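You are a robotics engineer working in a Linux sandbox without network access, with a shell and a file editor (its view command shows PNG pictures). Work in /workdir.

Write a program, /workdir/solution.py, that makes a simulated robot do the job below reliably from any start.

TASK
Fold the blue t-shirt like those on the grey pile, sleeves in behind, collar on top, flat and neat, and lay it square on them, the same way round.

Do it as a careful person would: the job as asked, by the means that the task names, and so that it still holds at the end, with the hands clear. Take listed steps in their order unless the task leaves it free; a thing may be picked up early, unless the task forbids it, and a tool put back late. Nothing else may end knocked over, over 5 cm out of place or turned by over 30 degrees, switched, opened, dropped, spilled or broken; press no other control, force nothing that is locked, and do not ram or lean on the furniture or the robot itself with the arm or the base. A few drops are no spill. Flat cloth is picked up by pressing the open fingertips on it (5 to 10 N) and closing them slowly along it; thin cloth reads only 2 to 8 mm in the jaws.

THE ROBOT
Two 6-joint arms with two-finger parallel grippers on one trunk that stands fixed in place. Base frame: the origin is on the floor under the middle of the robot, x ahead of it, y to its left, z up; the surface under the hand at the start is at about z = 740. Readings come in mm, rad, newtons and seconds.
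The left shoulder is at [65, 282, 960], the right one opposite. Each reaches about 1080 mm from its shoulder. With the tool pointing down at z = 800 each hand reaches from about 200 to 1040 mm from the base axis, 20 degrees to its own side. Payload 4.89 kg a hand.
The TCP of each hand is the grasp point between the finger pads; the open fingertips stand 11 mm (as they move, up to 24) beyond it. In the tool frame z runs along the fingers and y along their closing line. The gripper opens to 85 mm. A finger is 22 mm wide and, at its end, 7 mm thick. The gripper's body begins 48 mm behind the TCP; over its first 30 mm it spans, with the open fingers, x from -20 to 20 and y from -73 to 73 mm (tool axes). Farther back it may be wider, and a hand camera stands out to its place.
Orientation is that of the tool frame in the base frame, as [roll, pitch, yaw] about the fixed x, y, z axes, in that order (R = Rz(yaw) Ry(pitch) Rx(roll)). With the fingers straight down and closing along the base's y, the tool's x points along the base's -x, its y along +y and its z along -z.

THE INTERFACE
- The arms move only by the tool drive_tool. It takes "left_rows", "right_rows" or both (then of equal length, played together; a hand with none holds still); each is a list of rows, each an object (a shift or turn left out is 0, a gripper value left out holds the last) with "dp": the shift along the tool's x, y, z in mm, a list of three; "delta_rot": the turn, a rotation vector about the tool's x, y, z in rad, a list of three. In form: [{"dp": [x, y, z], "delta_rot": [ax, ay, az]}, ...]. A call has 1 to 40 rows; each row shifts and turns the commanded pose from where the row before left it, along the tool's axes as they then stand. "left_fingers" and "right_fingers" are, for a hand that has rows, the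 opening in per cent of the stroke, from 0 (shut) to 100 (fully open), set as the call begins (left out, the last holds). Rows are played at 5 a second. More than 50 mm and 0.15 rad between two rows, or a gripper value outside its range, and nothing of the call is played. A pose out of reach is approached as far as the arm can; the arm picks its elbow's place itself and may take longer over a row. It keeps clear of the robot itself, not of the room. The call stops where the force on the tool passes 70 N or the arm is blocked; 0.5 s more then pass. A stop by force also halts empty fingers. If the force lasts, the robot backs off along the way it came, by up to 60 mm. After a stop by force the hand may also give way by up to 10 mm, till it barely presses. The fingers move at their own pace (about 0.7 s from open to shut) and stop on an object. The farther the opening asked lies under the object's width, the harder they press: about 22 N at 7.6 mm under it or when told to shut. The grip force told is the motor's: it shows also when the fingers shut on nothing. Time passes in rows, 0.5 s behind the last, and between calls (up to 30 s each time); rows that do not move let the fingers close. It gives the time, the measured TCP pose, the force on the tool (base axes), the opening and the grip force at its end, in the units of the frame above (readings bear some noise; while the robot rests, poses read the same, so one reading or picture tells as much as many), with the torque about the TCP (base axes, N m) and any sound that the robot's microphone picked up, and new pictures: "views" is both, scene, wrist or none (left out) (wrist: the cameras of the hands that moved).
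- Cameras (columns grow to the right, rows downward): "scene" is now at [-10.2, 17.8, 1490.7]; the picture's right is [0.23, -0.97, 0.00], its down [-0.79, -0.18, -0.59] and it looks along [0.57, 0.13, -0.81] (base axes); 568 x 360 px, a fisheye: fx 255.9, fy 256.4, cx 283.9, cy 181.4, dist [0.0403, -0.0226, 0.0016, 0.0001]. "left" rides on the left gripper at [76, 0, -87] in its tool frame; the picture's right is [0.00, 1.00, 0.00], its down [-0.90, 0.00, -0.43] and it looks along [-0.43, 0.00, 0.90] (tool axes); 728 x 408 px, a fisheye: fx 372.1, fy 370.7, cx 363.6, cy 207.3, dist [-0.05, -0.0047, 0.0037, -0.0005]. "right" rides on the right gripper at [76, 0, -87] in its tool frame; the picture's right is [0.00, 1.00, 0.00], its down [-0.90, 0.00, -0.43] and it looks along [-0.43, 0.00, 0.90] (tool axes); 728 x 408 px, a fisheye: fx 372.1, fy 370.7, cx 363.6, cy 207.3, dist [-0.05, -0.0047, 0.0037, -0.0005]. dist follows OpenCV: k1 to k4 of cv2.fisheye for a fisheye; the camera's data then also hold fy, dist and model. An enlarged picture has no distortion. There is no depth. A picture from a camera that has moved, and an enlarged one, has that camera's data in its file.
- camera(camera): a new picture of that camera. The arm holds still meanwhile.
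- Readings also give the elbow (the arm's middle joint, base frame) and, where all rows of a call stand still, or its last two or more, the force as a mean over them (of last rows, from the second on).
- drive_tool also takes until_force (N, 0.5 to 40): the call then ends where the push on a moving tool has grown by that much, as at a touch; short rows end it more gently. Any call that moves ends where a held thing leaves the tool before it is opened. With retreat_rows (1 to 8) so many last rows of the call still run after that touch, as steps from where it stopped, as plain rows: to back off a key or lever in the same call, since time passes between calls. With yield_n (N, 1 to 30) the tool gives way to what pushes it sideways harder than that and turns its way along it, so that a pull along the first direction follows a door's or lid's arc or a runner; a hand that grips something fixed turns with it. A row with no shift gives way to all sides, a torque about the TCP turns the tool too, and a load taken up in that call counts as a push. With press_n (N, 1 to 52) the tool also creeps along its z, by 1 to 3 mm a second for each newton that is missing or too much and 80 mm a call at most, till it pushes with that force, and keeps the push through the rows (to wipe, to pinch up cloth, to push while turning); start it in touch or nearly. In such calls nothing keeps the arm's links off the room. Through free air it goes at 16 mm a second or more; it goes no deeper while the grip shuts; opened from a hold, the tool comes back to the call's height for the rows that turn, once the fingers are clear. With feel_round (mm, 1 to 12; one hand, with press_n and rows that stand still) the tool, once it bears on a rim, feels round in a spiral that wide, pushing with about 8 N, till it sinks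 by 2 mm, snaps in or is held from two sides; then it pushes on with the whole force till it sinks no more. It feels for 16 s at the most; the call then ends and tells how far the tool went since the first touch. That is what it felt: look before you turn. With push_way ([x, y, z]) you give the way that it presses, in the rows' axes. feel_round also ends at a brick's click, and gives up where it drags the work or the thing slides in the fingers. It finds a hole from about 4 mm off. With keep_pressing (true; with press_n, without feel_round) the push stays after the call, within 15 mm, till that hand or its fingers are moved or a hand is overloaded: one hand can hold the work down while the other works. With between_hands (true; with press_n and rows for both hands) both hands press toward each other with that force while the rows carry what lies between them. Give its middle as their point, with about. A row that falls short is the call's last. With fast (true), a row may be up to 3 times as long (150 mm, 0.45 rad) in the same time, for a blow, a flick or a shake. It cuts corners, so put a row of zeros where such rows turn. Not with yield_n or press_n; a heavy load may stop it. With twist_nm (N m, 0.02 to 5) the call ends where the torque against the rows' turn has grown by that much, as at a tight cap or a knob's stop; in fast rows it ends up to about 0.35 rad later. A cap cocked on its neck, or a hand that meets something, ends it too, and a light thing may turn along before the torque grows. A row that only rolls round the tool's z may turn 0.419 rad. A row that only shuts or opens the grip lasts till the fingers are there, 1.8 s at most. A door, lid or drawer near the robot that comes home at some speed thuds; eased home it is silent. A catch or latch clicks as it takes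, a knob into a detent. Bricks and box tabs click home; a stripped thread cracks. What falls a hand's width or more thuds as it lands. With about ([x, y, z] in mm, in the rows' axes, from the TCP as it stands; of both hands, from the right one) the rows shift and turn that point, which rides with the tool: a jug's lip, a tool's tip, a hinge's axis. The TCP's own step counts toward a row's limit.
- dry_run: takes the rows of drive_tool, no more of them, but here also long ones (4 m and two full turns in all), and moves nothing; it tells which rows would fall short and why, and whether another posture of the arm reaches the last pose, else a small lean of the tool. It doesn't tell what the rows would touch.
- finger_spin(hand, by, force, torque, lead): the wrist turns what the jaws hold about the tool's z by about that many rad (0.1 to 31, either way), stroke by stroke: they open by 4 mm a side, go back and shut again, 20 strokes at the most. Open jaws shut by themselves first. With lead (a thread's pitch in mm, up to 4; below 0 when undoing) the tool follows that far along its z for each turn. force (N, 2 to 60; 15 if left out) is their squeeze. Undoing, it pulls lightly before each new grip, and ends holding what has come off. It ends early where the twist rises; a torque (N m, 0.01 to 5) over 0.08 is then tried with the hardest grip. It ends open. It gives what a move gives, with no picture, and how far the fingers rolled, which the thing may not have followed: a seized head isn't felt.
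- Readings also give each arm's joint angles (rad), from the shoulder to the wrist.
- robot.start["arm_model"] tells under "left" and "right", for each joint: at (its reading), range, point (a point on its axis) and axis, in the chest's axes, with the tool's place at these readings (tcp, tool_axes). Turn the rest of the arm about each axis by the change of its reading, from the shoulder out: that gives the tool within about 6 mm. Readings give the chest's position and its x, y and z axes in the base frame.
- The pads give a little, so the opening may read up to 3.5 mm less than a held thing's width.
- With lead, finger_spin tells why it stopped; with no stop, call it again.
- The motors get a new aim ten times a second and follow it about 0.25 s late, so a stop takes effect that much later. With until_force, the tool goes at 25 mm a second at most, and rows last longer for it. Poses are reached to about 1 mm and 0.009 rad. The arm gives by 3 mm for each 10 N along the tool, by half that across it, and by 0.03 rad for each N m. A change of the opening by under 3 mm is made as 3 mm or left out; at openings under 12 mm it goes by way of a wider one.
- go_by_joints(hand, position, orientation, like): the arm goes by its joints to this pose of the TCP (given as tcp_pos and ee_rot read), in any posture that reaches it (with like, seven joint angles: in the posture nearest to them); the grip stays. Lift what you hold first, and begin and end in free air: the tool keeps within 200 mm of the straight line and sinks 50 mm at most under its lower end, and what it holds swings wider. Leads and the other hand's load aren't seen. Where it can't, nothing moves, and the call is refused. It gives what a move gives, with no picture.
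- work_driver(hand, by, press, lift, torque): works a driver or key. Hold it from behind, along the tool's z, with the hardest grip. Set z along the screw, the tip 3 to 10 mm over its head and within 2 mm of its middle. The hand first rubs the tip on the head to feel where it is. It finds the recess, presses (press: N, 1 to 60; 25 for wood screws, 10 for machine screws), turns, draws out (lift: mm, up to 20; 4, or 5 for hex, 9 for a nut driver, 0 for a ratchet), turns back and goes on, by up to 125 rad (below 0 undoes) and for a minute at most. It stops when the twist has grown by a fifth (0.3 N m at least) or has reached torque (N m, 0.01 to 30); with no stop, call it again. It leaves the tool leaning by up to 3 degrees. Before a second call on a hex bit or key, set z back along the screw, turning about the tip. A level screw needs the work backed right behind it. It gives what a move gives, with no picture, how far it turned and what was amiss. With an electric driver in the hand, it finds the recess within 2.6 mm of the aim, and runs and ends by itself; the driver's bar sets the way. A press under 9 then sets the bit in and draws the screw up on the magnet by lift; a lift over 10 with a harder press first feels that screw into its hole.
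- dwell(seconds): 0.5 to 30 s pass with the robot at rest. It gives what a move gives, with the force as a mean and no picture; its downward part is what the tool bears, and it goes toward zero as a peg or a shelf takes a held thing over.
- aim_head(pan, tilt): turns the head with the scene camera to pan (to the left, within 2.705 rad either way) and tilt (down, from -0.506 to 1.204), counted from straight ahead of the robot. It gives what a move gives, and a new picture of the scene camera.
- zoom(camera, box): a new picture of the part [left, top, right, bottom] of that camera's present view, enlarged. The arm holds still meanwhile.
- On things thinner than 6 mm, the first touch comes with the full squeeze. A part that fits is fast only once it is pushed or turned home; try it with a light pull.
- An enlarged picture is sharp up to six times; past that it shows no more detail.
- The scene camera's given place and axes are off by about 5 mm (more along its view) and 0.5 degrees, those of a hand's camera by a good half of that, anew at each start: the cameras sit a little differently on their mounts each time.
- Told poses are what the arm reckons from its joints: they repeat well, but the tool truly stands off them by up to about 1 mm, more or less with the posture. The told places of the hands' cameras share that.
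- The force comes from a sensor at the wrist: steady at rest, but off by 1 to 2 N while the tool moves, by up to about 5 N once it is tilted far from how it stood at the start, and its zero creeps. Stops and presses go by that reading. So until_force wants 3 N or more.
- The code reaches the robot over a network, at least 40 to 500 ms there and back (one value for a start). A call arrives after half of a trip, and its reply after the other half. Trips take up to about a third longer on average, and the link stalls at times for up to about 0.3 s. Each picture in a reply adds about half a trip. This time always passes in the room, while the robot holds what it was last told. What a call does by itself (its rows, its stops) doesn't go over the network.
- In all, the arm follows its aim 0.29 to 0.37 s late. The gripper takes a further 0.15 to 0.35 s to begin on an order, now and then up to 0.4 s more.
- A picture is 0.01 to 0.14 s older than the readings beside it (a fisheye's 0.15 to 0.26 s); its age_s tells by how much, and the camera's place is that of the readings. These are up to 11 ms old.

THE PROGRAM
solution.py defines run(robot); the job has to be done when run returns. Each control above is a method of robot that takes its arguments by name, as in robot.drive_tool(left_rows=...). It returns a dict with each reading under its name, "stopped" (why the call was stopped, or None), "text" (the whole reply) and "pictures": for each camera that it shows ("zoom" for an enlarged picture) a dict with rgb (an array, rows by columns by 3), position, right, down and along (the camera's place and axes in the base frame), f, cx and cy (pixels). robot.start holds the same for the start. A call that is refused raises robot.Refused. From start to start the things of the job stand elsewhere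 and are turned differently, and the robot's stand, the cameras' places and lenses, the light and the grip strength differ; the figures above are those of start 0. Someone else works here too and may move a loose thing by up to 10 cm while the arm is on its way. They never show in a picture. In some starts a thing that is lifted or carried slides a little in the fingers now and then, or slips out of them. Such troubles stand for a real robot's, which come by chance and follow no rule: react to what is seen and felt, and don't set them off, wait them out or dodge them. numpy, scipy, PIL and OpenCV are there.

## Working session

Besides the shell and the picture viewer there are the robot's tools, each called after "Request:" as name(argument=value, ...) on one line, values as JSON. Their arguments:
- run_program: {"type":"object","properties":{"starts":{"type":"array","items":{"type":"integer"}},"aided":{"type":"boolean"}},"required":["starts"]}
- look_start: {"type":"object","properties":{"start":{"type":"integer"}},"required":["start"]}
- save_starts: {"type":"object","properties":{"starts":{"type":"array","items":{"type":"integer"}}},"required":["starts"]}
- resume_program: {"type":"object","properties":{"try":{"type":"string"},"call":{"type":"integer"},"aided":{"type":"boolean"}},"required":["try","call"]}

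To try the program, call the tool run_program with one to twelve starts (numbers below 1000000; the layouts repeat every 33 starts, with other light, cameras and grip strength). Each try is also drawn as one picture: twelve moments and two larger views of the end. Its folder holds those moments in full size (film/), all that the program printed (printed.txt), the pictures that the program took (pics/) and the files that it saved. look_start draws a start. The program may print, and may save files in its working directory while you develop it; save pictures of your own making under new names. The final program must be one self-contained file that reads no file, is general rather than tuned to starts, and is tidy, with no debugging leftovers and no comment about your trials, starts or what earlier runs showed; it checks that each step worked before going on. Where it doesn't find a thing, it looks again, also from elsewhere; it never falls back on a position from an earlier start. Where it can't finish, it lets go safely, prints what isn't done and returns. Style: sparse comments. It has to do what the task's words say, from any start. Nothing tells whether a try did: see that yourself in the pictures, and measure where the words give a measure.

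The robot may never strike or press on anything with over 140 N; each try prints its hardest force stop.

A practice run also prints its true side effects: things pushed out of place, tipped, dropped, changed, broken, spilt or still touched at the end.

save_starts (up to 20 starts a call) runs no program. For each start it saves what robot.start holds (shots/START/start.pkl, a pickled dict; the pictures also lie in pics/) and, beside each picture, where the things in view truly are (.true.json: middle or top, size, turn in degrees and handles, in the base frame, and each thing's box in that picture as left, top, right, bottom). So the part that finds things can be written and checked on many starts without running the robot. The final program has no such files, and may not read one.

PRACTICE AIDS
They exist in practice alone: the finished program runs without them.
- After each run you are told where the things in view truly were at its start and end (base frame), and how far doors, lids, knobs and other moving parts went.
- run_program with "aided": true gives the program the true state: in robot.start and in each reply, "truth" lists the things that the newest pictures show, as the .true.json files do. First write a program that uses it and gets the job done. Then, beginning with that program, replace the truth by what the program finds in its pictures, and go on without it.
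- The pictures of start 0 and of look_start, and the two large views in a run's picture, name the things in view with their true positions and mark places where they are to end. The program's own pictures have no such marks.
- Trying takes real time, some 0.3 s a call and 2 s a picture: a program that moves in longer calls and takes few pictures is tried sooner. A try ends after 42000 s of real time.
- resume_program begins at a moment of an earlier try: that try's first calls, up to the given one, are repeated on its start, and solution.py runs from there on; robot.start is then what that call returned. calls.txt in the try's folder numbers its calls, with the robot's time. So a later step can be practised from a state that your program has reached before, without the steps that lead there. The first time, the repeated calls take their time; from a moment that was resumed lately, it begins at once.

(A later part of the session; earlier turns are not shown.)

```bash
cd /workdir/dev && cat vis.py
```

```text
def project(picture, points):
    """Pixel coordinates of base-frame points, and which of them the picture shows."""
    d = np.asarray(points, np.float32) - np.asarray(picture["position"], np.float32)
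    x, y, z = (d @ np.asarray(picture[k], np.float32) for k in ("right", "down", "along"))
    if picture.get("model") == "fisheye":
        r = np.maximum(np.hypot(x, y), 1e-6)
        t = np.arctan2(r, z)
        k1, k2, k3, k4 = (float(k) for k in picture["dist"])
        t2 = t * t
        scale = t * (1 + t2 * (k1 + t2 * (k2 + t2 * (k3 + t2 * k4)))) / r
        ahead = t < 1.0
    else:
        scale = 1 / np.maximum(z, 1.0)
        ahead = z > 1
    u = float(picture["cx"]) + float(picture["f"]) * x * scale
    v = float(picture["cy"]) + float(picture.get("fy", picture["f"])) * y * scale
    rows, columns = picture["rgb"].shape[:2]
    return u, v, ahead & (u > 1) & (v > 1) & (u < columns - 2) & (v < rows - 2)


def disc(radius):
    size = 2 * max(1, int(round(radius))) + 1
    return cv2.getStructuringElement(cv2.MORPH_ELLIPSE, (size, size))


class Plan:
    """A picture seen from straight above on the plane of height z; rows run along x, columns along y."""

    def __init__(self, picture, low, high, z, cell=2.0, balls=None, part=1.0):
        self.low, self.cell, self.z = np.array(low, float), cell, z
        xs, ys = (np.arange(low[i], high[i], cell, dtype=np.float32) for i in (0, 1))
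        self.xy = np.stack(np.meshgrid(xs, ys, indexing="ij"), -1)
        points = np.dstack([self.xy, np.full(self.xy.shape[:2], z, np.float32)])
        u, v, self.seen = project(picture, points)
        if balls is not None:
            rays = points[::4, ::4] - np.asarray(picture["position"], np.float32)
            rays /= np.linalg.norm(rays, axis=2, keepdims=True)
            to = (balls[0] - picture["position"]).astype(np.float32)
            touch = np.sqrt(np.maximum((to**2).sum(1) - (balls[1] + 8)**2, 0))
            hidden = (rays @ to.T > touch).any(2)
            self.seen &= ~hidden.repeat(4, 0).repeat(4, 1)[:len(xs), :len(ys)]
        self.rgb = cv2.remap(picture["rgb"], u, v, cv2.INTER_LINEAR)
        soft = cv2.GaussianBlur(self.rgb.astype(np.float32), (0, 0), 1.0)
        logs, level = np.log(soft + 4), soft.max(2)
        yellow = (logs[..., 0] + logs[..., 1]) / 2 - logs[..., 2]
        self.light = logs[..., 1] - (np.percentile(logs[..., 1][self.seen], 88) if self.seen.any() else 0)
        bright = self.seen & (level < 246) & (self.light > -0.22)
        table = self.table_yellow(level[bright], yellow[bright], level) if bright.sum() > 40 else 0.1
        self.seen &= v < part * len(picture["rgb"])
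        # Yellowness against the table top: about -0.2 on the grey shirts and -0.5 on the blue one.
        self.tint = np.where(self.seen & (level < 246), yellow - table, 0)

    @staticmethod
    def table_yellow(levels, yellows, wanted):
        """The table top is the yellowest of the bright things, but it pales where it is overexposed."""
        bands = np.array_split(np.argsort(-levels), 8)
        tops = np.maximum.accumulate([np.median(yellows[band]) for band in bands])
        return np.interp(-wanted, [-levels[band].mean() for band in bands], tops)

    def index(self, xy):
        return (np.asarray(xy) - self.low) / self.cell

    def read(self, layer, xy):
        index = np.moveaxis(self.index(xy), -1, 0)
        values = ndimage.map_coordinates(layer, index.reshape(2, -1), order=1, mode="nearest", output=float)
        return values.reshape(index.shape[1:])

    def patch(self, mask, thin, least):
        """The largest connected part of the mask, without threads and holes, if it has the least area."""
        labels, count = ndimage.label(cv2.morphologyEx(mask.astype(np.uint8), cv2.MORPH_OPEN, disc(thin / self.cell)))
        sizes = np.bincount(labels.ravel())[1:]
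        if not count or sizes.max() * self.cell**2 < least:
            return None
        return ndimage.binary_fill_holes(labels == 1 + np.argmax(sizes))

    def blue(self, least=8000):
        core = (self.tint < -0.33) & (self.light < -0.3)
        rim = cv2.dilate(core.astype(np.uint8), disc(8 / self.cell)).astype(bool) & (self.tint < -0.25)
        mask = self.patch(rim, 3, least)
        return None if mask is None else Shape(self, mask)

    def grey(self, least=15000, where=True):
        mask = self.patch(where & (self.tint < -0.1) & (self.tint > -0.28) & (self.light < -0.3), 9, least)
        return None if mask is None else Shape(self, mask)

    def filled(self, points):
        mask = np.zeros(self.seen.shape, np.uint8)
        return cv2.fillConvexPoly(mask, cv2.convexHull(self.index(points)[:, ::-1].round().astype(np.int32)), 1) > 0

    def distance(self, mask):
        """Signed distance from the mask."""
        out, inside = (cv2.distanceTransform(m.astype(np.uint8), cv2.DIST_L2, 5) for m in (~mask, mask))
        return np.minimum(out - inside, 1000) * self.cell


def resampled(polygon, step):
    """Points and outward normals at even steps round a polygon."""
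    ring = np.vstack([polygon, polygon[:1]])
    if np.sum(ring[:-1, 0] * ring[1:, 1] - ring[1:, 0] * ring[:-1, 1]) < 0:
        ring = ring[::-1]
    run = np.r_[0, np.cumsum(np.linalg.norm(np.diff(ring, axis=0), axis=1))]
    points = np.stack([np.interp(np.arange(0, run[-1], step), run, ring[:, i]) for i in (0, 1)], 1)
    tangents = np.roll(points, -2, 0) - np.roll(points, 2, 0)
    return points, tangents[:, ::-1] * [1, -1] / np.maximum(np.linalg.norm(tangents, axis=1, keepdims=True), 1e-6)


class Shape:
    """A silhouette on a plan, with those parts of its outline that are real edges."""

    STEP = 4.0

    def __init__(self, plan, mask):
        self.plan, self.mask = plan, mask
        self.inside = plan.xy[mask]
        self.area, self.centre = mask.sum() * plan.cell**2, self.inside.mean(0)
        ring = max(cv2.findContours(mask.astype(np.uint8), cv2.RETR_EXTERNAL, cv2.CHAIN_APPROX_NONE)[0], key=len)
        ring = ndimage.gaussian_filter1d(ring[:, 0, ::-1] * plan.cell + plan.low, 1.2, axis=0, mode="wrap")
        points, normals = resampled(ring, self.STEP)
        real = plan.read(np.pad(plan.seen[2:-2, 2:-2], 2).astype(np.float32), points + 6 * normals) > 0.99
        self.points, self.normals = (points + plan.cell / 2 * normals)[real], normals[real]

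    def sharpness(self, points, radius=50):
        kernel = disc(radius / self.plan.cell).astype(np.float32)
        return 1 - 2 * self.plan.read(cv2.filter2D(self.mask.astype(np.float32), -1, kernel / kernel.sum()), points)

    def inward(self, tip, radius=50):
        return unit(self.inside[np.linalg.norm(self.inside - tip, axis=1) < radius].mean(0) - tip)

    def ends(self):
        apart = spatial.distance.cdist(self.points, self.points)
        return self.points[list(np.unravel_index(np.argmax(apart), apart.shape))]

    def tip(self, xy, outward, within):
        """The point near xy that stands out farthest; None where no such edge shows."""
        d = self.points - xy
        near = (np.linalg.norm(d, axis=1) < within) & (self.normals @ outward > 0.3)
        return self.points[near][np.argmax((d @ outward - 0.3 * np.abs(d @ across(outward)))[near])] if near.any() else None

    def edge(self, xy, direction, within=45):
        """How far beyond xy the edge that faces the direction lies; nan where there is none."""
        d = self.points - xy
        near = (np.abs(d @ across(direction)) < 9) & (np.abs(d @ direction) < within) & (self.normals @ direction > 0.3)
        return float(np.median(d[near] @ direction)) if near.any() else np.nan


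def votes(model, normals, weights, shape, angle, cell=8.0):
    """The shift at which most of the turned model lies on the outline, and its count."""
    i, j = np.nonzero(spun(normals, angle) @ shape.normals[::2].T > 0.97)
    if not len(i):
        return 0.0, np.zeros(2)
    shifts = shape.points[::2][j] - spun(model, angle)[i]
    low = shifts.min(0)
    bins = ((shifts - low) / cell).astype(int)
    size = bins.max(0) + 1
    counts = np.bincount(bins[:, 0] * size[1] + bins[:, 1], weights[i], minlength=size.prod()).reshape(size).astype(np.float32)
    counts = cv2.GaussianBlur(counts, (0, 0), 0.9, borderType=cv2.BORDER_CONSTANT)
    return float(counts.max()), low + (np.array(np.unravel_index(counts.argmax(), counts.shape)) + 0.5) * cell


def settle(model, normals, shape, shift, angle, turning=True):
    """Draws the model onto the outline; gives its shift, its angle and each point's distance from it."""
    tree = spatial.cKDTree(np.hstack([shape.points, 25 * shape.normals]))
    for scale in (16, 12, 9, 7, 5, 5, 5):
        p, n = spun(model, angle), spun(normals, angle)
        gap, j = tree.query(np.hstack([p + shift, 25 * n]))
        weight = 1 / (1 + (gap / scale)**2)**2
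        rows = np.c_[n, turning * (p[:, 0] * n[:, 1] - p[:, 1] * n[:, 0]) / 300]
        miss = np.sum((shape.points[j] - p - shift) * n, axis=1)
        step = np.linalg.solve(rows.T * weight @ rows + 3 * np.eye(3), rows.T @ (weight * miss))
        shift, angle = shift + step[:2], angle + step[2] / 300
    return shift, angle, tree.query(np.hstack([spun(model, angle) + shift, 25 * spun(normals, angle)]))[0]


def first_rim(coords, profile, seed, direction):
    """Where the table's wooden rim first shows on a tint profile, going out from the seed."""
    order = np.flatnonzero(direction * (coords - seed) > 0)[::direction]
    rise = profile[order] - ndimage.median_filter(profile[order], 25, origin=12, mode="nearest")
    hits = np.flatnonzero((rise > 0.04) & (profile[order] > 0.04))
    return float(coords[order[hits[0]]]) + 12 * direction if len(hits) else None


def table_edges(plan, seed):
    xs, ys = plan.xy[:, 0, 0], plan.xy[0, :, 1]
    band = np.percentile(plan.tint[:, np.abs(ys - seed[1]) < 400], 70, axis=1)
    return first_rim(xs, band, seed[0], -1), first_rim(xs, band, seed[0], 1)


def table_end(plan, seed):
    return first_rim(plan.xy[0, :, 1], np.percentile(plan.tint[15:-22], 70, axis=0), seed, -1)


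class Place:
    """Where a folded shirt lies: its middle and the direction of its collar end."""

    def __init__(self, centre, collar):
        self.centre, self.collar = centre, collar

    def at(self, aside, along):
        return self.centre + np.multiply.outer(along, self.collar) + np.multiply.outer(aside, across(self.collar))

    def own(self, xy):
        """How far points lie aside and along from the middle."""
        return (xy - self.centre) @ across(self.collar), (xy - self.centre) @ self.collar

    def corners(self):
        return self.at(np.array([1, 1, -1, -1]) * WIDTH / 2, np.array([1, -1, -1, 1]) * (FOLDED / 2 - 8))

    def moved(self, by):
        return Place(self.centre + by, self.collar)


class Folded(Place):
    """The place, width and length of a silhouette that is about rectangular."""

    def __init__(self, shape, collar=None):
        turns = np.exp(4j * np.arctan2(shape.normals[:, 1], shape.normals[:, 0]))
        mean = turns.mean()
        for _ in range(2):
            mean = turns[np.abs(np.angle(turns / mean)) < 0.9].mean()
        axes = [way(np.angle(mean) / 4 + k * np.pi / 2) for k in range(4)]
        ends = [self.extent(shape, a) for a in axes]
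        centre = axes[0] * (ends[0] - ends[2]) / 2 + axes[1] * (ends[1] - ends[3]) / 2
        first = int(ends[1] + ends[3] > ends[0] + ends[2])
        k = max((first, first + 2), key=lambda k: self.neck(shape, centre, axes[k])) if collar is None else int(np.argmax(axes @ collar))
        self.collar, self.notch, self.shape = axes[k], self.neck(shape, centre, axes[k]), shape
        self.width = ends[k - 1] + ends[k - 3]
        # The neck points stand out beyond the rest of the collar end.
        top, bottom = ends[k] + 17, -ends[k - 2]
        self.length = top - bottom
        self.centre = centre + self.collar * ((top + bottom) / 2 - centre @ self.collar)

    @staticmethod
    def extent(shape, axis):
        facing = shape.normals @ axis > 0.8
        return float(np.median(shape.points[facing] @ axis)) if facing.any() else float(np.max(shape.points @ axis))

    @staticmethod
    def neck(shape, centre, axis):
        along, aside = (shape.points - centre) @ axis, np.abs((shape.points - centre) @ across(axis))
        middle, points, shoulders = (along[(aside >= a) & (aside < b)].max(initial=0) for a, b in ((0, 25), (55, 95), (115, 135)))
        return points - (middle + shoulders) / 2

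    def like_pile(self):
        return abs(self.width - WIDTH) < 40 and abs(self.length - FOLDED) < 45 and self.shape.area > 0.8 * WIDTH * FOLDED

    def fault(self, widths, lengths):
        """What keeps the silhouette from being a neat folded shirt with a size in these ranges, if anything."""
        aside, along = self.own(self.shape.points)
        neck = (along > self.length / 2 - 45) & (np.abs(aside) < 105)
        peaks = [aside[part][np.argmax(along[part])] for part in (neck & (aside > 20), neck & (aside < -20)) if part.any()]
        log('   folded', self.centre.round(), self.collar, 'size', round(self.width), round(self.length), 'ext', round(np.ptp(aside)), round(np.ptp(along)),
            'fill', round(self.shape.area / np.ptp(aside) / np.ptp(along), 3), 'notch', round(self.notch), 'peaks', np.round(peaks))
        if not (widths[0] < np.ptp(aside) < widths[1] and lengths[0] < np.ptp(along) < lengths[1]):
            return "its size is off"
        if self.shape.area < 0.84 * np.ptp(aside) * np.ptp(along):
            return "it is not square"
        if self.notch < 4 or len(peaks) < 2 or abs(sum(peaks)) > 50 or peaks[0] - peaks[1] < 105:
            return "its collar does not show in the middle"
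        return None


# Half of the flat shirt's outline: down from the neck points, and aside from its middle.
HALF = np.array([[24, 0], [22, 25], [15, 52], [0, 75], [22, 100], [58, 205], [159, 370], [298, 298], [281, 252], [690, 245], [690, 0]], float)
OUTLINE = np.vstack([HALF, HALF[-2:0:-1] * [1, -1]])
LENGTH = HALF[-1, 0]
STATIONS = np.arange(80.0, 660.0, 38.0)


class Pattern:
    """The flat shirt's outline, laid on a silhouette where it fits best."""

    MODEL, NORMALS = resampled(OUTLINE, 6.0)
    # The neck and the sleeves' ends tell more than the long straight edges do.
    WEIGHTS = np.select([MODEL[:, 0] < 32, np.abs(MODEL[:, 1]) > 260, MODEL[:, 0] < 290], [3.0, 1.6, 1.0], 0.6)

    def __init__(self, shape, near, expected=None):
        """Where the shirt has just been laid, expected gives the neck's place and the heading of the hem from it."""
        self.shape, self.near = shape, near
        angles = np.radians(np.arange(0, 360, 3))
        found = [votes(self.MODEL[::2], self.NORMALS[::2], self.WEIGHTS[::2], shape, a) for a in angles]
        counts = np.array([f[0] for f in found])
        peaks = np.flatnonzero(counts == ndimage.maximum_filter1d(counts, 5, mode="wrap"))
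        guesses = [(found[k][1], angles[k]) for k in peaks[np.argsort(-counts[peaks])][:8]]
        fits = [settle(self.MODEL, self.NORMALS, shape, *guess) for guess in guesses + [expected] * bool(expected)]
        likely = lambda fit: bool(expected) and np.linalg.norm(fit[0] - expected[0]) < 90 and abs(wrap(fit[1] - expected[1])) < 0.4
        self.origin, self.angle, self.gaps = best = max(fits, key=lambda fit: self.merit(fit) + 0.15 * likely(fit))
        self.quality, self.shown = self.merit(best), self.on_table(best)
        # The collar has to end in the middle, so the middle line is drawn through the neck as it lies.
        neck = (self.MODEL[:, 0] < 40) & (np.abs(self.MODEL[:, 1]) < 110)
        origin, _, gaps = settle(self.MODEL[neck], self.NORMALS[neck], shape, self.origin, self.angle, turning=False)
        if np.mean(gaps < 9) > 0.6 and np.linalg.norm(origin - self.origin) < 35:
            self.origin, self.angle = origin, heading(self.at(LENGTH, 0) - origin)
        self.down = way(self.angle)

    def on_table(self, fit):
        return (spun(self.MODEL, fit[1]) + fit[0])[:, 0] > self.near + 10

    def merit(self, fit):
        sample = spun(self.shape.inside[::len(self.shape.inside) // 300 + 1] - fit[0], -fit[1])
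        outside = np.mean([cv2.pointPolygonTest(OUTLINE.astype(np.float32), tuple(map(float, p)), True) < -15 for p in sample])
        return np.average(np.where(self.on_table(fit), fit[2] < 11, 0.25), weights=self.WEIGHTS) - 0.5 * outside

    def at(self, down, aside):
        return self.origin + spun(np.stack(np.broadcast_arrays(down, aside), -1), self.angle)

    def share(self, down=(-9, 999), aside=(-999, 999), within=12, overhang=False):
        """How much of that part of the outline shows in the silhouette or, if that is allowed, hangs over the table's edge."""
        d, a = self.MODEL.T
        good = np.where(self.shown, self.gaps < within, overhang)
        return float(np.mean(good[(d > down[0]) & (d < down[1]) & (a > min(aside)) & (a < max(aside))]))

    def corner(self):
        """A corner of the hem or of a sleeve that shows in the silhouette, if there is one."""
        for xy in np.vstack([HALF[[9, 6]], HALF[[9, 6]] * [1, -1]]):
            if self.share(xy[0] + np.array([-60, 60]), xy[1] + np.array([-60, 60]), 16) > 0.75:
                return self.at(*xy)
        return None

    def lies_open(self, side, hem=32):
        """Whether that side lies flat from the neck to the shoulder and round the hem corner."""
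        parts = (((0, 62), (70, 185), 16), ((680, 999), (90, 235), hem), ((400, 660), (230, 270), 22))
        return all(self.share(down, np.multiply(aside, side), within, True) > 0.7 for down, aside, within in parts)

    def widths(self, side):
        """How far the silhouette reaches to that side, from the shoulder down to the hem."""
        down, aside = spun(self.shape.points - self.origin, -self.angle).T
        return np.array([np.max(side * aside[np.abs(down - d) < 20], initial=0) for d in STATIONS])

    def neck_seam(self, picture):
        """How clearly the picture shows the deep neck seam that only the front has."""
        down, aside = np.mgrid[0:200, -130:130]
        u, v, _ = project(picture, np.dstack([self.at(down, aside), np.full(down.shape, self.shape.plan.z)]))
        grey = np.log(cv2.remap(picture["rgb"], u, v, cv2.INTER_CUBIC).mean(2, dtype=np.float32) + 4)
        lines = cv2.GaussianBlur(grey, (0, 0), 3.0) - cv2.GaussianBlur(grey, (0, 0), 1.0)
        lines = np.clip(lines / (1.5 * np.median(np.abs(lines[60:])) + 1e-6), -2, 3)
        t, wide, deep, skew = np.meshgrid(np.linspace(-1.05, 1.05, 60), np.arange(70, 92, 3), np.arange(62, 106, 1.5),
                                          np.arange(-24, 25, 3), indexing="ij")
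        curves = [10 + deep * np.cos(t), 130 + wide * np.sin(t) + skew * np.cos(t)]
        return float(ndimage.map_coordinates(lines, curves, order=1).mean(0).max())
```

```bash
cd /workdir/dev && cat room.py prim.py
```

```text
    """A step did not go as planned, and a new look has to decide what comes next."""


class Hopeless(Exception):
    """The job cannot be finished."""


class Room:
    """What the head camera tells about the table and the things on it."""

    def __init__(self, robot, body):
        self.robot, self.body = robot, body
        self.error = np.zeros(2)
        self.near = self.far = self.right = self.pile = self.plan = None
        self.other = False

    def picture(self, reply, camera="scene"):
        picture = reply["pictures"][camera]
        return dict(picture, position=np.asarray(picture["position"], float) + at(self.error, 0))

    def hidden(self):
        return tuple(map(np.concatenate, zip(*(self.body.balls(h, self.body.now[h]) for h in HANDS))))

    def survey(self):
        """Finds the blue shirt, turns the head to it and finds the table's edges."""
        pan = self.robot.start["head pan, tilt"][0]
        for pan in (pan, 0.0, -0.6, 0.6):
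            scene = self.picture(self.robot.aim_head(pan=float(pan), tilt=0.87))
            shirt = Plan(scene, (150, -1300), (1350, 1300), TABLE, 4.0, self.hidden()).blue()
            if shirt is None:
                continue
            pan = heading(shirt.centre + [100, -30])
            scene = self.picture(self.robot.aim_head(pan=float(pan), tilt=0.87))
            plan = Plan(scene, shirt.centre - [520, 600], shirt.centre + [600, 600], TABLE, 4.0, self.hidden())
            near, far = table_edges(plan, shirt.centre)
            if self.near is None and near is not None and far is not None and far - near > 450:
                self.near, self.far, self.middle = near, far, float(shirt.centre[1])
                plan = Plan(scene, (near, self.middle - 1150), (far + 30, self.middle + 300), TABLE, 4.0, self.hidden())
                self.right = table_end(plan, self.middle - 550) or self.middle - 720
            if self.near is not None:
                return scene
        raise Hopeless("the blue shirt or the table was not found")

    def whole(self, z):
        return Plan(self.scene, (self.near, self.middle - 950), (self.far + 30, self.middle + 950), z, 4.0, self.hidden())

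    def close(self, points, z, margin=70):
        """An enlarged plan of the place that the points cover."""
        low, high = points.min(0) - margin, points.max(0) + margin
        ring = points[cv2.convexHull(points.astype(np.float32), returnPoints=False)[:, 0]]
        ring = (ring[:, None] + margin * way(np.arange(8) * np.pi / 4).T).reshape(-1, 2)
        u, v, _ = project(self.scene, np.c_[ring, np.full(len(ring), z)])
        rows, columns = self.scene["rgb"].shape[:2]
        box = [max(0, u.min()), max(0, v.min()), min(columns - 1, u.max()), min(rows - 1, v.max())]
        self.zoom = self.picture(self.robot.zoom(camera="scene", box=[int(c) for c in box]), "zoom")
        return Plan(self.zoom, (max(low[0], self.near), low[1]), high, z, 2.0, self.hidden())

    def update(self, scene):
        self.scene = scene
        plan = self.plan = self.whole(PILE_TOP - 17)
        self.grey = plan.grey()
        pile = np.zeros(plan.seen.shape, bool) if self.grey is None else self.grey.mask
        self.from_pile = plan.distance(pile if self.pile is None else pile | plan.filled(self.pile.corners()))
        high = self.whole(TUB_TOP - 5)
        cloth = cv2.dilate((high.tint < -0.13).astype(np.uint8) & (high.light < -0.4), disc(7)) > 0
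        other = (ndimage.uniform_filter(high.tint, 3) < -0.036) & ~cloth & (high.xy[..., 0] < self.far - 125)
        other = (other | (self.other & (cloth | ~high.seen))) & (self.from_pile > 12)
        self.other = cv2.morphologyEx(other.astype(np.uint8), cv2.MORPH_OPEN, disc(7)) > 0
        # The wall shows through behind the tub, so its far part is taken as continued.
        self.from_other = plan.distance(ndimage.maximum_filter1d(self.other, 21, axis=0, origin=10)) - 10

    def clearance(self, xy):
        return np.minimum(self.plan.read(self.from_pile, xy), self.plan.read(self.from_other, xy))

    def ground(self, xy):
        return PILE_TOP if self.plan.read(self.from_pile, xy) < 0 else TABLE

    def lowest(self, xy):
        """How low shut fingertips can go there without meeting anything."""
        layers = (self.from_other, TUB_TOP), (self.from_pile, PILE_TOP)
        return next((top + 10 for layer, top in layers if self.plan.read(layer, xy) < 20), TABLE)

    def off_walls(self, centres, radii, margin=8.0):
        if self.right is None:
            return True
        x, y = centres[:, 0], centres[:, 1]
        return not np.any((x + radii > self.far - margin) | ((y - radii < self.right + margin) & (x > 250)))

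    def clear(self, centres, radii, pile=True):
        """Whether an arm's balls keep off the walls and, but for the fingers, off the table and what stands on it."""
        under = np.r_[centres[:-1, 2] - radii[:-1], np.inf]
        if not self.off_walls(centres, radii, 18.0) or under.min() < TABLE + 2:
            return False
        for layer, top in ((self.from_other, TUB_TOP + 4), (self.from_pile, PILE_TOP + 4))[:1 + pile]:
            low = under < top
            if low.any() and np.any(self.plan.read(layer, centres[low, :2]) < radii[low]):
                return False
        return True


# A place to pinch, the heading of the closing line, the play in that heading, and for a point of cloth the way to its tip.
Spot = namedtuple("Spot", "xy line slack outward", defaults=(0.0, None))


class Hands:
    """Moves of one hand or both, checked against the reach, the room and each other."""

    PARKED = {"left": pose([420, 380, 1270], 0.0), "right": pose([380, -330, 1270], 0.0)}
    HOVER, PRESS = 210.0, 9.0
    # Distances from an arm's base between which a hand can pinch upright, and up to which it can leaning.
    NEAREST, UPRIGHT, LEANING = 335.0, 885.0, 995.0
    LEANS = np.array([[0, 0]] + [0.15 * k * way(a) for k in range(1, 10) for a in np.arange(12) * np.pi / 6])
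    PITCHES = np.arange(-12, 13) * 0.1

    def __init__(self, robot):
        self.robot = robot
        self.body = Body(robot)
        self.room = Room(robot, self.body)
        self.holding = set()
        self.doubts = self.misses = self.berth = 0

    def fits(self, hand, v, spare=12.0):
        return self.body.reaches(hand, v, spare) and self.room.clear(*self.body.balls(hand, v))

    def apart(self, poses, by=12.0):
        return len(poses) < 2 or self.body.gap(poses) > by + self.berth

    def free(self, legs, start=None):
        paths = self.body.paths(legs, start)
        poses = [dict(zip(paths, each)) for each in zip(*paths.values())]
        return all(all(self.fits(h, v, 2.0) for h, v in p.items()) and self.apart(p, 5.0) for p in poses)

    def held(self, hand, tip, yaw, before, roll, back):
        """Poses that point the fingers at tip from that far back, each with its cost and its balls, from those that lean least.

        With roll, the lean about the closing line stays at that, so that the cloth is not twisted in its own plane.
        """
        tip = at(tip, max(tip[2], self.room.lowest(tip[:2])))
        if roll is None:
            poses = tipped(tip, yaw, spun(self.LEANS, self.body.arms[hand].bearing(tip)))
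        else:
            poses = tipped(tip, yaw, roll * way(yaw) + np.outer(self.PITCHES, across(way(yaw))))
            poses[:, 3] -= roll * self.PITCHES / 2
        poses[:, :3] -= back * frame(poses)[..., 2]
        costs = np.linalg.norm(poses[:, 4:], axis=1) + 0.6 * np.linalg.norm(poses[:, 4:] - before, axis=1)
        for k in sorted(np.flatnonzero(self.body.reaches(hand, poses)), key=costs.take)[:40]:
            balls = self.body.balls(hand, poses[k])
            if self.room.clear(*balls):
                yield costs[k], poses[k], balls

    def poses(self, places, height, yaws, before=None, rolls=None, back=0.0):
        """Poses for fingertips at these places, leaning away from each other as far as they must."""
        for count in (1, 30):
            options = [self.held(h, at(xy, TABLE + height), yaws[h], before[h][4:] if before else (0, 0), rolls and rolls[h], back)
                       for h, xy in places.items()]
            options = [list(islice(each, count)) for each in options]
            if not all(options):
                break
            for choice in sorted(product(*options), key=lambda each: sum(c[0] + c[0]**2 for c in each)):
                if len(choice) < 2 or between(choice[0][2], choice[1][2]) > 15 + self.berth:
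                    return {h: c[1] for h, c in zip(places, choice)}
        return None

    def legs(self, yaws, *ways, rolls=None):
        """Turns (fingertip places, height, twist, leg options) into legs; None if one is out of reach."""
        legs = []
        for places, height, twist, options in ways:
            poses = self.poses(places, height, {h: yaws[h] + twist for h in places}, legs[-1] if legs else None, rolls)
            if poses is None:
                return None
            legs.append(dict(poses, **options))
        return legs

    def pinching(self, hand, spot, opening=42.0, above=5.0):
        """Poses on the spot that have both fingertips level, the best first."""
        own = self.body.arms[hand].bearing(spot.xy)
        prefer = own + 0.4 * SIDE[hand]
        ground = self.room.ground(spot.xy)
        options = []
        if np.linalg.norm(spot.xy - self.body.arms[hand].base[:2]) < self.NEAREST:
            return
        for off in np.arange(-6, 7) * 0.26:
            for yaw in own + wrap(spot.line + off + np.array([-0.5, 0.5]) * np.pi - own):
                fingers = spot.xy + np.outer([-1, 1], across(way(yaw))) * (opening / 2 + 4)
                if abs(off) > spot.slack or abs(yaw - own) > 2.8 or fingers[:, 0].min() < self.room.near + 4:
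                    continue
                if ground > TABLE or self.room.clearance(fingers).min() > 6:
                    options += [(abs(off) + 0.8 * abs(lean) + 0.2 * abs(yaw - prefer), yaw, lean) for lean in np.arange(-6, 7) * 0.12]
        for _, yaw, lean in sorted(options):
            v = tipped(at(spot.xy, ground + above + 11 * abs(np.sin(lean))), yaw, lean * way(yaw), opening)
            if self.fits(hand, v, 8.0) and self.fits(hand, v + [0, 0, 50, 0, 0, 0], 2.0):
                yield v

    def grips(self, spots, **how):
        """The ways to pinch all spots at once, each as the poses over them and on them."""
        options = [list(enumerate(islice(self.pinching(h, spot, **how), 20))) for h, spot in spots.items()]
        for choice in sorted(product(*options), key=lambda each: sum(rank for rank, _ in each)):
            low = {h: v for h, (_, v) in zip(spots, choice)}
            places, yaws = {h: s.xy for h, s in spots.items()}, {h: v[3] for h, v in low.items()}
            hover = self.apart(low) and self.poses(places, 0, yaws, low, back=self.HOVER)
            if hover and self.free([hover], raised(low, 50)):
                yield hover, low

    def go(self, *legs, **options):
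        b = self.body
        paths = b.paths(legs)
        if len(paths) == 1:
            self.make_way(paths)
        if not all(self.room.off_walls(*b.balls(h, v), 0.0) for h, path in paths.items() for v in path):
            raise Again("the way is not clear")
        arrived = b.play(paths, **options)
        self.berth = min(self.berth + 8 * ("other arm" in b.state["text"] and not arrived), 16)
        if not arrived and "until_force" not in options:
            raise Again(b.state["stopped"] or "the hands fell short")
        if any(b.read(h, "gripper_width") < 0.7 for h in self.holding):
            raise Again("the shirt slipped from the fingers")

    def aside(self, hand):
        return self.PARKED[hand] + [0, 240 * SIDE[hand], 60, 0, 0, 0]

    def refuge(self, hand, path, home):
        """The nearest pose, from home outward, in which the idle hand is clear of the other one's path."""
        idle = other(hand)
        for out in (0, 120, 240, 360):
            v = home + [0, out * SIDE[idle], out / 4, 0, 0, 0]
            if (not out or self.fits(idle, v)) and min(self.body.gap({hand: p, idle: v}) for p in path) > 35:
                return v
        return None

    def make_way(self, paths):
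        b = self.body
        (hand, path), = paths.items()
        idle = other(hand)
        v = None if idle in self.holding else self.refuge(hand, path, b.now[idle])
        if v is not None and np.any(v != b.now[idle]):
            b.play(b.paths([{idle: v}]))

    def park(self, *legs, **options):
        """Takes both hands out of the head camera's view; returns its picture."""
        b = self.body
        if b.play(b.paths([*legs, self.PARKED]), views="scene", **options):
            return self.room.picture(b.state)
        for hand in ("right", "left", "right"):
            for out in (0, 120):
                up = self.lifted(hand, b.now[hand] + [0, out * SIDE[hand], 0, 0, 0, 0], 60)
                legs = [{hand: b.now[hand], "rows": 4}, {hand: up, "speed": 200}, {hand: self.PARKED[hand]}]
                if b.play(b.paths(legs), **{hand + "_fingers": 50}):
                    break
        return self.room.picture(self.robot.camera(camera="scene"))

    def sink(self, low, height):
        """Goes down to the poses, feeling its way over the last part."""
        self.go(dict({h: self.lifted(h, v, height) for h, v in low.items()}, speed=400))
        self.go(dict(low, speed=100), until_force=15)
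        if any(self.body.now[h][2] > v[2] + 25 for h, v in low.items()):
            raise Again("something is in the fingers' way")

    def pinch(self, spots, grip, shape, opening=42.0):
        """Pinches the cloth after checking its place with the hand cameras; returns the fingertips' places."""
        b, (hover, low) = self.body, grip
        self.go(hover, {"rows": 1}, views="wrist", **{h + "_fingers": opening / 0.85 for h in low})
        shifts = {h: self.misplaced(b.state["pictures"][h], shape, spot) for h, spot in spots.items()}
        self.doubts = self.doubts + 1 if any(s is None for s in shifts.values()) else 0
        if self.doubts % 2:
            raise Again("the shirt is not where it was seen")
        low = {h: v if shifts[h] is None else v + [*shifts[h], 0, 0, 0, 0] for h, v in low.items()}
        if not all(self.fits(h, v, 3.0) for h, v in low.items()):
            low = next(self.grips({h: s._replace(xy=s.xy + low[h][:2] - grip[1][h][:2]) for h, s in spots.items()}, opening=opening), grip)[1]
        flat = [s for h, s in shifts.items() if s is not None and spots[h].outward is None]
        if flat:
            self.room.error += np.mean(flat, 0)
        self.sink(low, 78)
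        still = lambda rows: dict({h: b.now[h] for h in low}, rows=rows)
        for _ in range(3):
            self.go(still(3), press_n=self.PRESS)
            if all(b.read(h, "force")[2] > 3 for h in low):
                break
        else:
            raise Again("the fingertips do not bear on the cloth")
        self.holding = set(low)
        shut = {h + "_fingers": 0 for h in low}
        self.go(still(4), press_n=self.PRESS, **shut)
        held = {h: b.tip(h)[:2] for h in low}
        # Shut again clear of the table, the fingers take a firmer hold.
        self.go(raised({h: b.now[h] for h in low}, 6), {"rows": 1}, **shut)
        return held

    def misplaced(self, picture, shape, spot):
        """By how much the spot has to shift, as a hand camera sees the cloth; None if it looks different."""
        seen = Plan(picture, spot.xy - 400, spot.xy + 400, shape.plan.z, part=0.56).blue(400)
        if seen is None:
            return None
        if spot.outward is not None:
            inset = np.linalg.norm(spot.outward)
            tip = seen.tip(spot.xy, unit(spot.outward), inset + 54)
            log('   tip', tip)
            return None if tip is None else tip + (inset + 8 * (self.misses % 3)) * seen.inward(tip) - spot.xy
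        near = np.argsort(np.linalg.norm(seen.points - spot.xy, axis=1))[:220]
        if len(near) < 12:
            return np.zeros(2)
        shift, _, gaps = settle(seen.points[near], seen.normals[near], shape, np.zeros(2), 0.0, turning=False)
        log('   reg', -shift, len(gaps), np.mean(gaps < 9).round(2))
        return -shift if np.mean(gaps < 9) > 0.45 and np.linalg.norm(shift) < 32 else None

    def let_go(self, opening=32.0):
        here = {h: self.body.now[h] for h in self.holding}
        self.holding = set()
        up = {h: self.lifted(h, v, 130) for h, v in here.items()}
        return self.park(dict(here, rows=3), dict(raised(here, 30), speed=150), up, **{h + "_fingers": opening / 0.85 for h in here})

    def lifted(self, hand, v, by):
        """The pose that much higher, drawn in where it would be out of reach."""
        inward = -way(self.body.arms[hand].bearing(v))
        for back in range(0, 200, 20):
            up = v + [*(back * inward), by, 0, 0, 0]
            if self.body.reaches(hand, up, 4.0):
                return up
        return v + [0, 0, by, 0, 0, 0]
```

```bash
cd /workdir/dev && cat ed.py clean.py allfake.sh && sed -n 1,120p fake.py
```

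```text
def sub(f,a,b):
    s=open(f).read(); assert s.count(a)==1,(f,a,s.count(a)); open(f,'w').write(s.replace(a,b))
def cut(f,a,b,new):
    s=open(f).read(); i=s.index(a); j=s.index(b,i) if b else len(s); open(f,'w').write(s[:i]+new+s[j:])
"""Builds the final solution.py: the dev sources without their logging."""
import re,ast
s=''.join(open(f'/workdir/dev/{n}.py').read() for n in 'core body vis room prim pile job main'.split())
drop=set()
for n in ast.walk(ast.parse(s)):
    if isinstance(n,ast.Expr) and isinstance(n.value,ast.Call) and getattr(n.value.func,'id','') in ('log','snap','top'): drop|=set(range(n.lineno,n.end_lineno+1))
s=''.join(l for k,l in enumerate(s.splitlines(True),1) if k not in drop)
ast.parse(s); assert not re.search(r"\b(log|snap|V)[(\[]",s.replace('np.log','')); open('/workdir/solution.py','w').write(s); print(len(s.splitlines()),'lines; longest',max(map(len,s.splitlines())))
cd /workdir/dev; python fake.py $(seq 0 16) > /tmp/f1.txt 2>&1 & python fake2.py $(seq 17 32) > /tmp/f2.txt 2>&1; wait; cat /tmp/f1.txt /tmp/f2.txt | cut -c1-200
"""Kinematic stand-in with drawn pictures: catches coding errors and unreachable plans. usage: fake.py starts..."""
import sys,copy,os,io,contextlib,traceback,time; sys.path.insert(0,'/workdir'); sys.path.insert(0,'/workdir/dev')
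os.makedirs('/tmp/fake',exist_ok=True); os.chdir('/tmp/fake'); open('log.txt','w')
import solution as S
from solution import way,across,unit,heading,spun,at,HANDS,OUTLINE
from tools import *
from scipy.spatial.transform import Rotation as Ro
TC={6:100,14:100,13:-50,1:-450,31:-300,5:-100,24:100,25:150,30:150,2:50,3:100}
PILES={5:(862,-547,-91),31:(844,-658,-107)}
def clip(poly,n,c):
    out=[]
    for a,b in zip(poly,np.roll(poly,-1,0)):
        da,db=a@n-c,b@n-c
        if da<=0: out.append(a)
        if da*db<0: out.append(a+(b-a)*da/(da-db))
    return np.array(out)
FOLD=clip(clip(clip(OUTLINE,np.array([0,1.]),143),np.array([0,-1.]),143),np.array([1.,0]),360)
class Fake:
    class Refused(Exception): pass
    def __init__(s,n):
        s.n=n; s.start=start(n); th=json.load(open(f'/workdir/shots/{n}/pics/000_scene.true.json'))['things']
        for f in glob.glob(f'/workdir/shots/{n}/pics/*.true.json'): th+=json.load(open(f))['things']
        p=[t for t in th if 'folded' in t['name'] and t['centre'][2]>760]; s.pile=(*p[0]['centre'][:2],p[0]['yaw']) if p else PILES[n]
        t=th[0]; c=np.array(t['centre'][:2]); s.poly=np.array([t['own_corners'][0][:2],c+[-60,-20],c+[-60,-110],c+[90,-100],c+[140,20],c+[30,120],c+[-60,110]]); s.z=742
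        s.st=copy.copy(s.start); s.arms={h:S.Arm(h,s.start) for h in HANDS}; s.st['text']=''; s.pan=s.start['head pan, tilt'][0]; s.stage='heap'; s.grip={}; s.front=False
        s.xe=XE[n]; s.tc=TC.get(n,0); s.path=''; s.top=0; s.truth(); s.start['truth']=s.st['truth']; s.bad=0; s.notes=[]
    def truth(s): s.st['truth']=[dict(name='blue',own_corners=[[0,0,0],[1,0,0]],neck=[0,1 if s.front else -1,0],lies_open=0,top_z=0)]
    def draw(s,pos,right,down,along,f,w,h):
        pic=dict(position=np.array(pos,float),right=right,down=down,along=along,f=f,cx=w/2,cy=h/2,rgb=np.zeros((h,w,3),np.uint8)); im=pic['rgb']; im[:]=(150,147,138)
        def fill(poly,z,col):
            P=np.c_[poly,np.full(len(poly),z)]-pos; P=clip(P,-along,-30)
            if len(P)>2: cv2.fillPoly(im,[np.round(16*np.c_[w/2+f*(P@right)/(P@along),h/2+f*(P@down)/(P@along)]).astype(np.int32)],col,cv2.LINE_AA,4)
        box=lambda a,b,c,d: np.array([[a,c],[b,c],[b,d],[a,d]],float)
        fill(box(s.xe-12,s.xe+700,s.tc-800,s.tc+800),740,(190,150,105)); fill(box(s.xe+14,s.xe+680,s.tc-780,s.tc+780),740,(200,195,165))
        fill(box(s.xe+265,s.xe+605,s.tc+503,s.tc+775),810,(200,198,190))
        for z in (745,755,765,775): fill(spun(FOLD-[174,0],np.radians(s.pile[2]-90))+s.pile[:2],z,(100,102,104))
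        fill(s.poly,s.z,(65,88,115)); return pic
    def scene(s,aim=None,f=150.,w=568,h=360):
        pos=np.array([-10,18,1490.]); a=at(way(s.pan)*np.cos(.87),-np.sin(.87)) if aim is None else aim; r=unit(np.cross(a,[0,0,1.])); return s.draw(pos,r,np.cross(a,r),a,f,w,h)
    def reply(s,pics):
        s.truth(); return dict(s.st,pictures=pics)
    def tip(s,h): return (np.array(s.st[h+'_tcp_pos'])+24*Ro.from_euler('xyz',s.st[h+'_ee_rot']).as_matrix()[:,2])[:2]
    def put(s,m,w,body=None):
        (m0,m1),(w0,w1)=np.array(m,float),np.array(w)
        for k in ((1,-1) if body is not None else (s.k,)):
            a=heading(w1-w0)-heading((m1-m0)*[1,k]); T=lambda p,k=k,a=a:spun((np.asarray(p,float)-(m0+m1)/2)*[1,k],a)+(w0+w1)/2
            if body is None or (T(s.shape.mean(0))-w0)@across(w1-w0)*((body-w0)@across(w1-w0))>0: break
        s.T=T; s.I=lambda p:spun(np.asarray(p,float)-(w0+w1)/2,-a)*[1,k]+(m0+m1)/2; s.k=k; s.front=k>0; s.poly=s.T(s.shape)
    def cut(s,shape,m,keep,more=0):
        n=across(unit(m[1]-m[0])); n=-n*np.sign((keep-m[0])@n); return clip(shape,n,n@m[0]+more)
    def release(s):
        T={h:s.tip(h) for h in s.grip}; hs=list(T); W=[T[h] for h in hs]
        if len(T)==2 and s.stage in('packet','strip','placed'):
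            to=-across(unit(T['left']-T['right'])); to=to*np.sign(-across(s.grip['left']-s.grip['right'])@(s.to if s.stage!='strip' else s.T([0,0])-s.T([100,0]))); s.to=to; mid=np.mean(W,0); s.poly=spun(FOLD-[338 if s.stage=='strip' else 306,0],heading(-to))+mid
            on=np.linalg.norm(mid+150*to-s.pile[:2])<100; s.z=787 if on else 750; s.stage='placed' if on else 'packet'; s.path+='P'*bool(on)
        elif len(T)==1:
            if s.path.count('l')>1: s.notes.append('relined')
            a=W[0]; d=unit(s.high-a); s.poly=np.array([a-15*d,a+300*d+80*across(d),a+690*d+50*across(d),a+680*d-70*across(d),a+350*d-90*across(d)]); s.stage='line'; s.z=742
        elif s.stage=='line':
            m=np.array([[690,-245.],[159,370.]])[::1 if s.n%2 else -1]*[1,1 if s.n%4<2 else -1]; s.shape=s.cut(OUTLINE,m,np.zeros(2)); s.put(m,W,s.high); s.stage='flat'
        else:
            m=np.array([s.I(s.grip[h]) for h in hs])
            if s.top>1200: s.shape=s.cut(OUTLINE,m,np.array([345.,0]),-12); s.put(m,W,s.high); s.stage='flat'
            else:
                s.shape=s.cut(s.shape,m,np.array([100.,0])); s.put(m,W); s.stage='strip'; s.z=745
        s.path+=s.stage[0]; s.grip={}; s.top=0
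    def drive_tool(s,**kw):
        s.st=copy.copy(s.st); s.st['stopped']=None
        assert not (kw.get('fast') and 'press_n' in kw)
        if any(kw.get(h+'_fingers',0)>6 for h in s.grip): s.release()
        n=len(kw.get('left_rows') or kw.get('right_rows')); assert n<=40
        for i in range(n):
            B={}
            for h in HANDS:
                p=np.array(s.st[h+'_tcp_pos']); R=Ro.from_euler('xyz',s.st[h+'_ee_rot']).as_matrix()
                if kw.get(h+'_rows'):
                    r=kw[h+'_rows'][i]; k=3 if kw.get('fast') else 1
                    assert np.linalg.norm(r['dp'])<=50*k and np.linalg.norm(r['delta_rot'])<=.15*k,r
                    p=p+R@r['dp']; R=R@Ro.from_rotvec(r['delta_rot']).as_matrix()
                    q,sp=s.arms[h].solve(p,R); q0=s.arms[h].solve(np.array(s.st[h+'_tcp_pos']),Ro.from_euler('xyz',s.st[h+'_ee_rot']).as_matrix())[0]
                    if sp<-3 or np.any(q<s.arms[h].range[:,0]-.03) or np.any(q>s.arms[h].range[:,1]+.03) or np.abs(q-q0).max()>2: s.notes.append(f'{s.stage}: unreachable {h} {p.round()} {s.arms[h].solve(p,R)[0].round(2)} {s.arms[h].solve(p,R)[1]:.0f}')
                    s.st[h+'_tcp_pos']=p.round(1).tolist(); s.st[h+'_ee_rot']=Ro.from_matrix(R).as_euler('xyz').tolist()
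                    tp=p+11*R[:,2]
                    if not s.grip and tp[2]<765 and s.st[h+'_gripper_width']>80:
                        c=way(np.radians(s.pile[2]+90)); d=tp[:2]-s.pile[:2]; q=np.array([d@c,d@across(c)]); pen=np.array([183 if q[0]>0 else 191,154])-abs(q)
                        if pen.min()>0:
                            k=np.argmin(pen); sh=-np.sign(q[k])*pen[k]*(c,across(c))[k]; mv=unit((R@r['dp'])[:2]); sh=mv*(sh@sh)/(mv@sh) if mv@unit(sh)>.9 else sh; s.pile=(*(s.pile[:2]+sh),s.pile[2]); s.path+='.'*(s.path[-1:]!='.')
                            if s.stage=='placed': s.poly=s.poly+sh
                    if h in s.grip and p[2]>s.top-5: s.high=s.tip(h); s.top=max(s.top,p[2])
                B[h]=s.arms[h].balls(p,R)
                if (B[h][0][:,0]+B[h][1]).max()>s.xe+695: s.notes.append(f'{s.stage}: WALL {h}')
            (a,ra),(b,rb)=B.values(); g=(np.linalg.norm(a[:,None]-b[None],axis=2)-ra[:,None]-rb).min()
            if g<0: s.notes.append(f'{s.stage}: ARMS {g:.0f} {s.tip(HANDS[0]).round()} {s.tip(HANDS[1]).round()}')
            if kw.get('until_force',99)<9 and np.linalg.norm(s.tip('left')-s.tip('right'))>(765 if s.stage=='line' else 590): s.st['stopped']='force'; break
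        for h in HANDS:
            if h+'_fingers' in kw and kw.get(h+'_rows'):
                s.st[h+'_gripper_width']=max(6,kw[h+'_fingers']*.85)
                if kw[h+'_fingers']==0 and h not in s.grip: s.grip[h]=s.tip(h)
        for h in HANDS: s.st[h+'_force']=[0,0,7. if 'press_n' in kw else 0]
        s.st['clock']=round(s.st['clock']+.9+.2*n,1); pics={}
        if kw.get('views') in('scene','both'): pics['scene']=s.scene()
        if kw.get('views') in('wrist','both'):
            for h in HANDS:
                R=Ro.from_euler('xyz',s.st[h+'_ee_rot']).as_matrix(); pics[h]=s.draw(np.array(s.st[h+'_tcp_pos'])+R@[76,0,-87],R@[0,1,0],R@unit([-.9,0,-.43]),R@unit([-.43,0,.9]),330.,728,408)
        return s.reply(pics)
    def aim_head(s,pan,tilt): s.pan=pan; return s.reply({'scene':s.scene()})
    def camera(s,camera): return s.reply({'scene':s.scene()})
    def zoom(s,camera,box):
        p=s.scene(); ray=lambda u,v: unit(p['along']+p['right']*(u-284)/150+p['down']*(v-180)/150); C=[ray(box[i],box[j]) for i in(0,2) for j in(1,3)]; a=unit(sum(C))
        return s.reply({'zoom':s.scene(a,284/np.tan(max(np.arccos(c@a) for c in C)),568,568)})
if __name__=='__main__':
    V0=dict(getattr(S,'V',{}))
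    for n in sys.argv[1:] or range(33):
        if V0: S.V.update(V0)
        F=Fake(int(n)); S.Job.shows_front=lambda self,p:F.front; o=io.StringIO(); t=time.time(); p0=np.array(F.pile); getattr(S,'_N',[0])[0]=0
        if hasattr(S,'log'): S.log('START',n)
        try:
            with contextlib.redirect_stdout(o): S.run(F)
        except Exception: print(traceback.format_exc()[-200:])
        print(n,F.xe,F.path,o.getvalue().strip().replace('\n','|').replace('The blue shirt lies folded on the pile','OK')[-110:],(F.pile-p0)[:2].round(),'clock',F.st['clock'],f'cpu {time.time()-t:.0f}',len(F.notes),F.notes[:1] or '')
```

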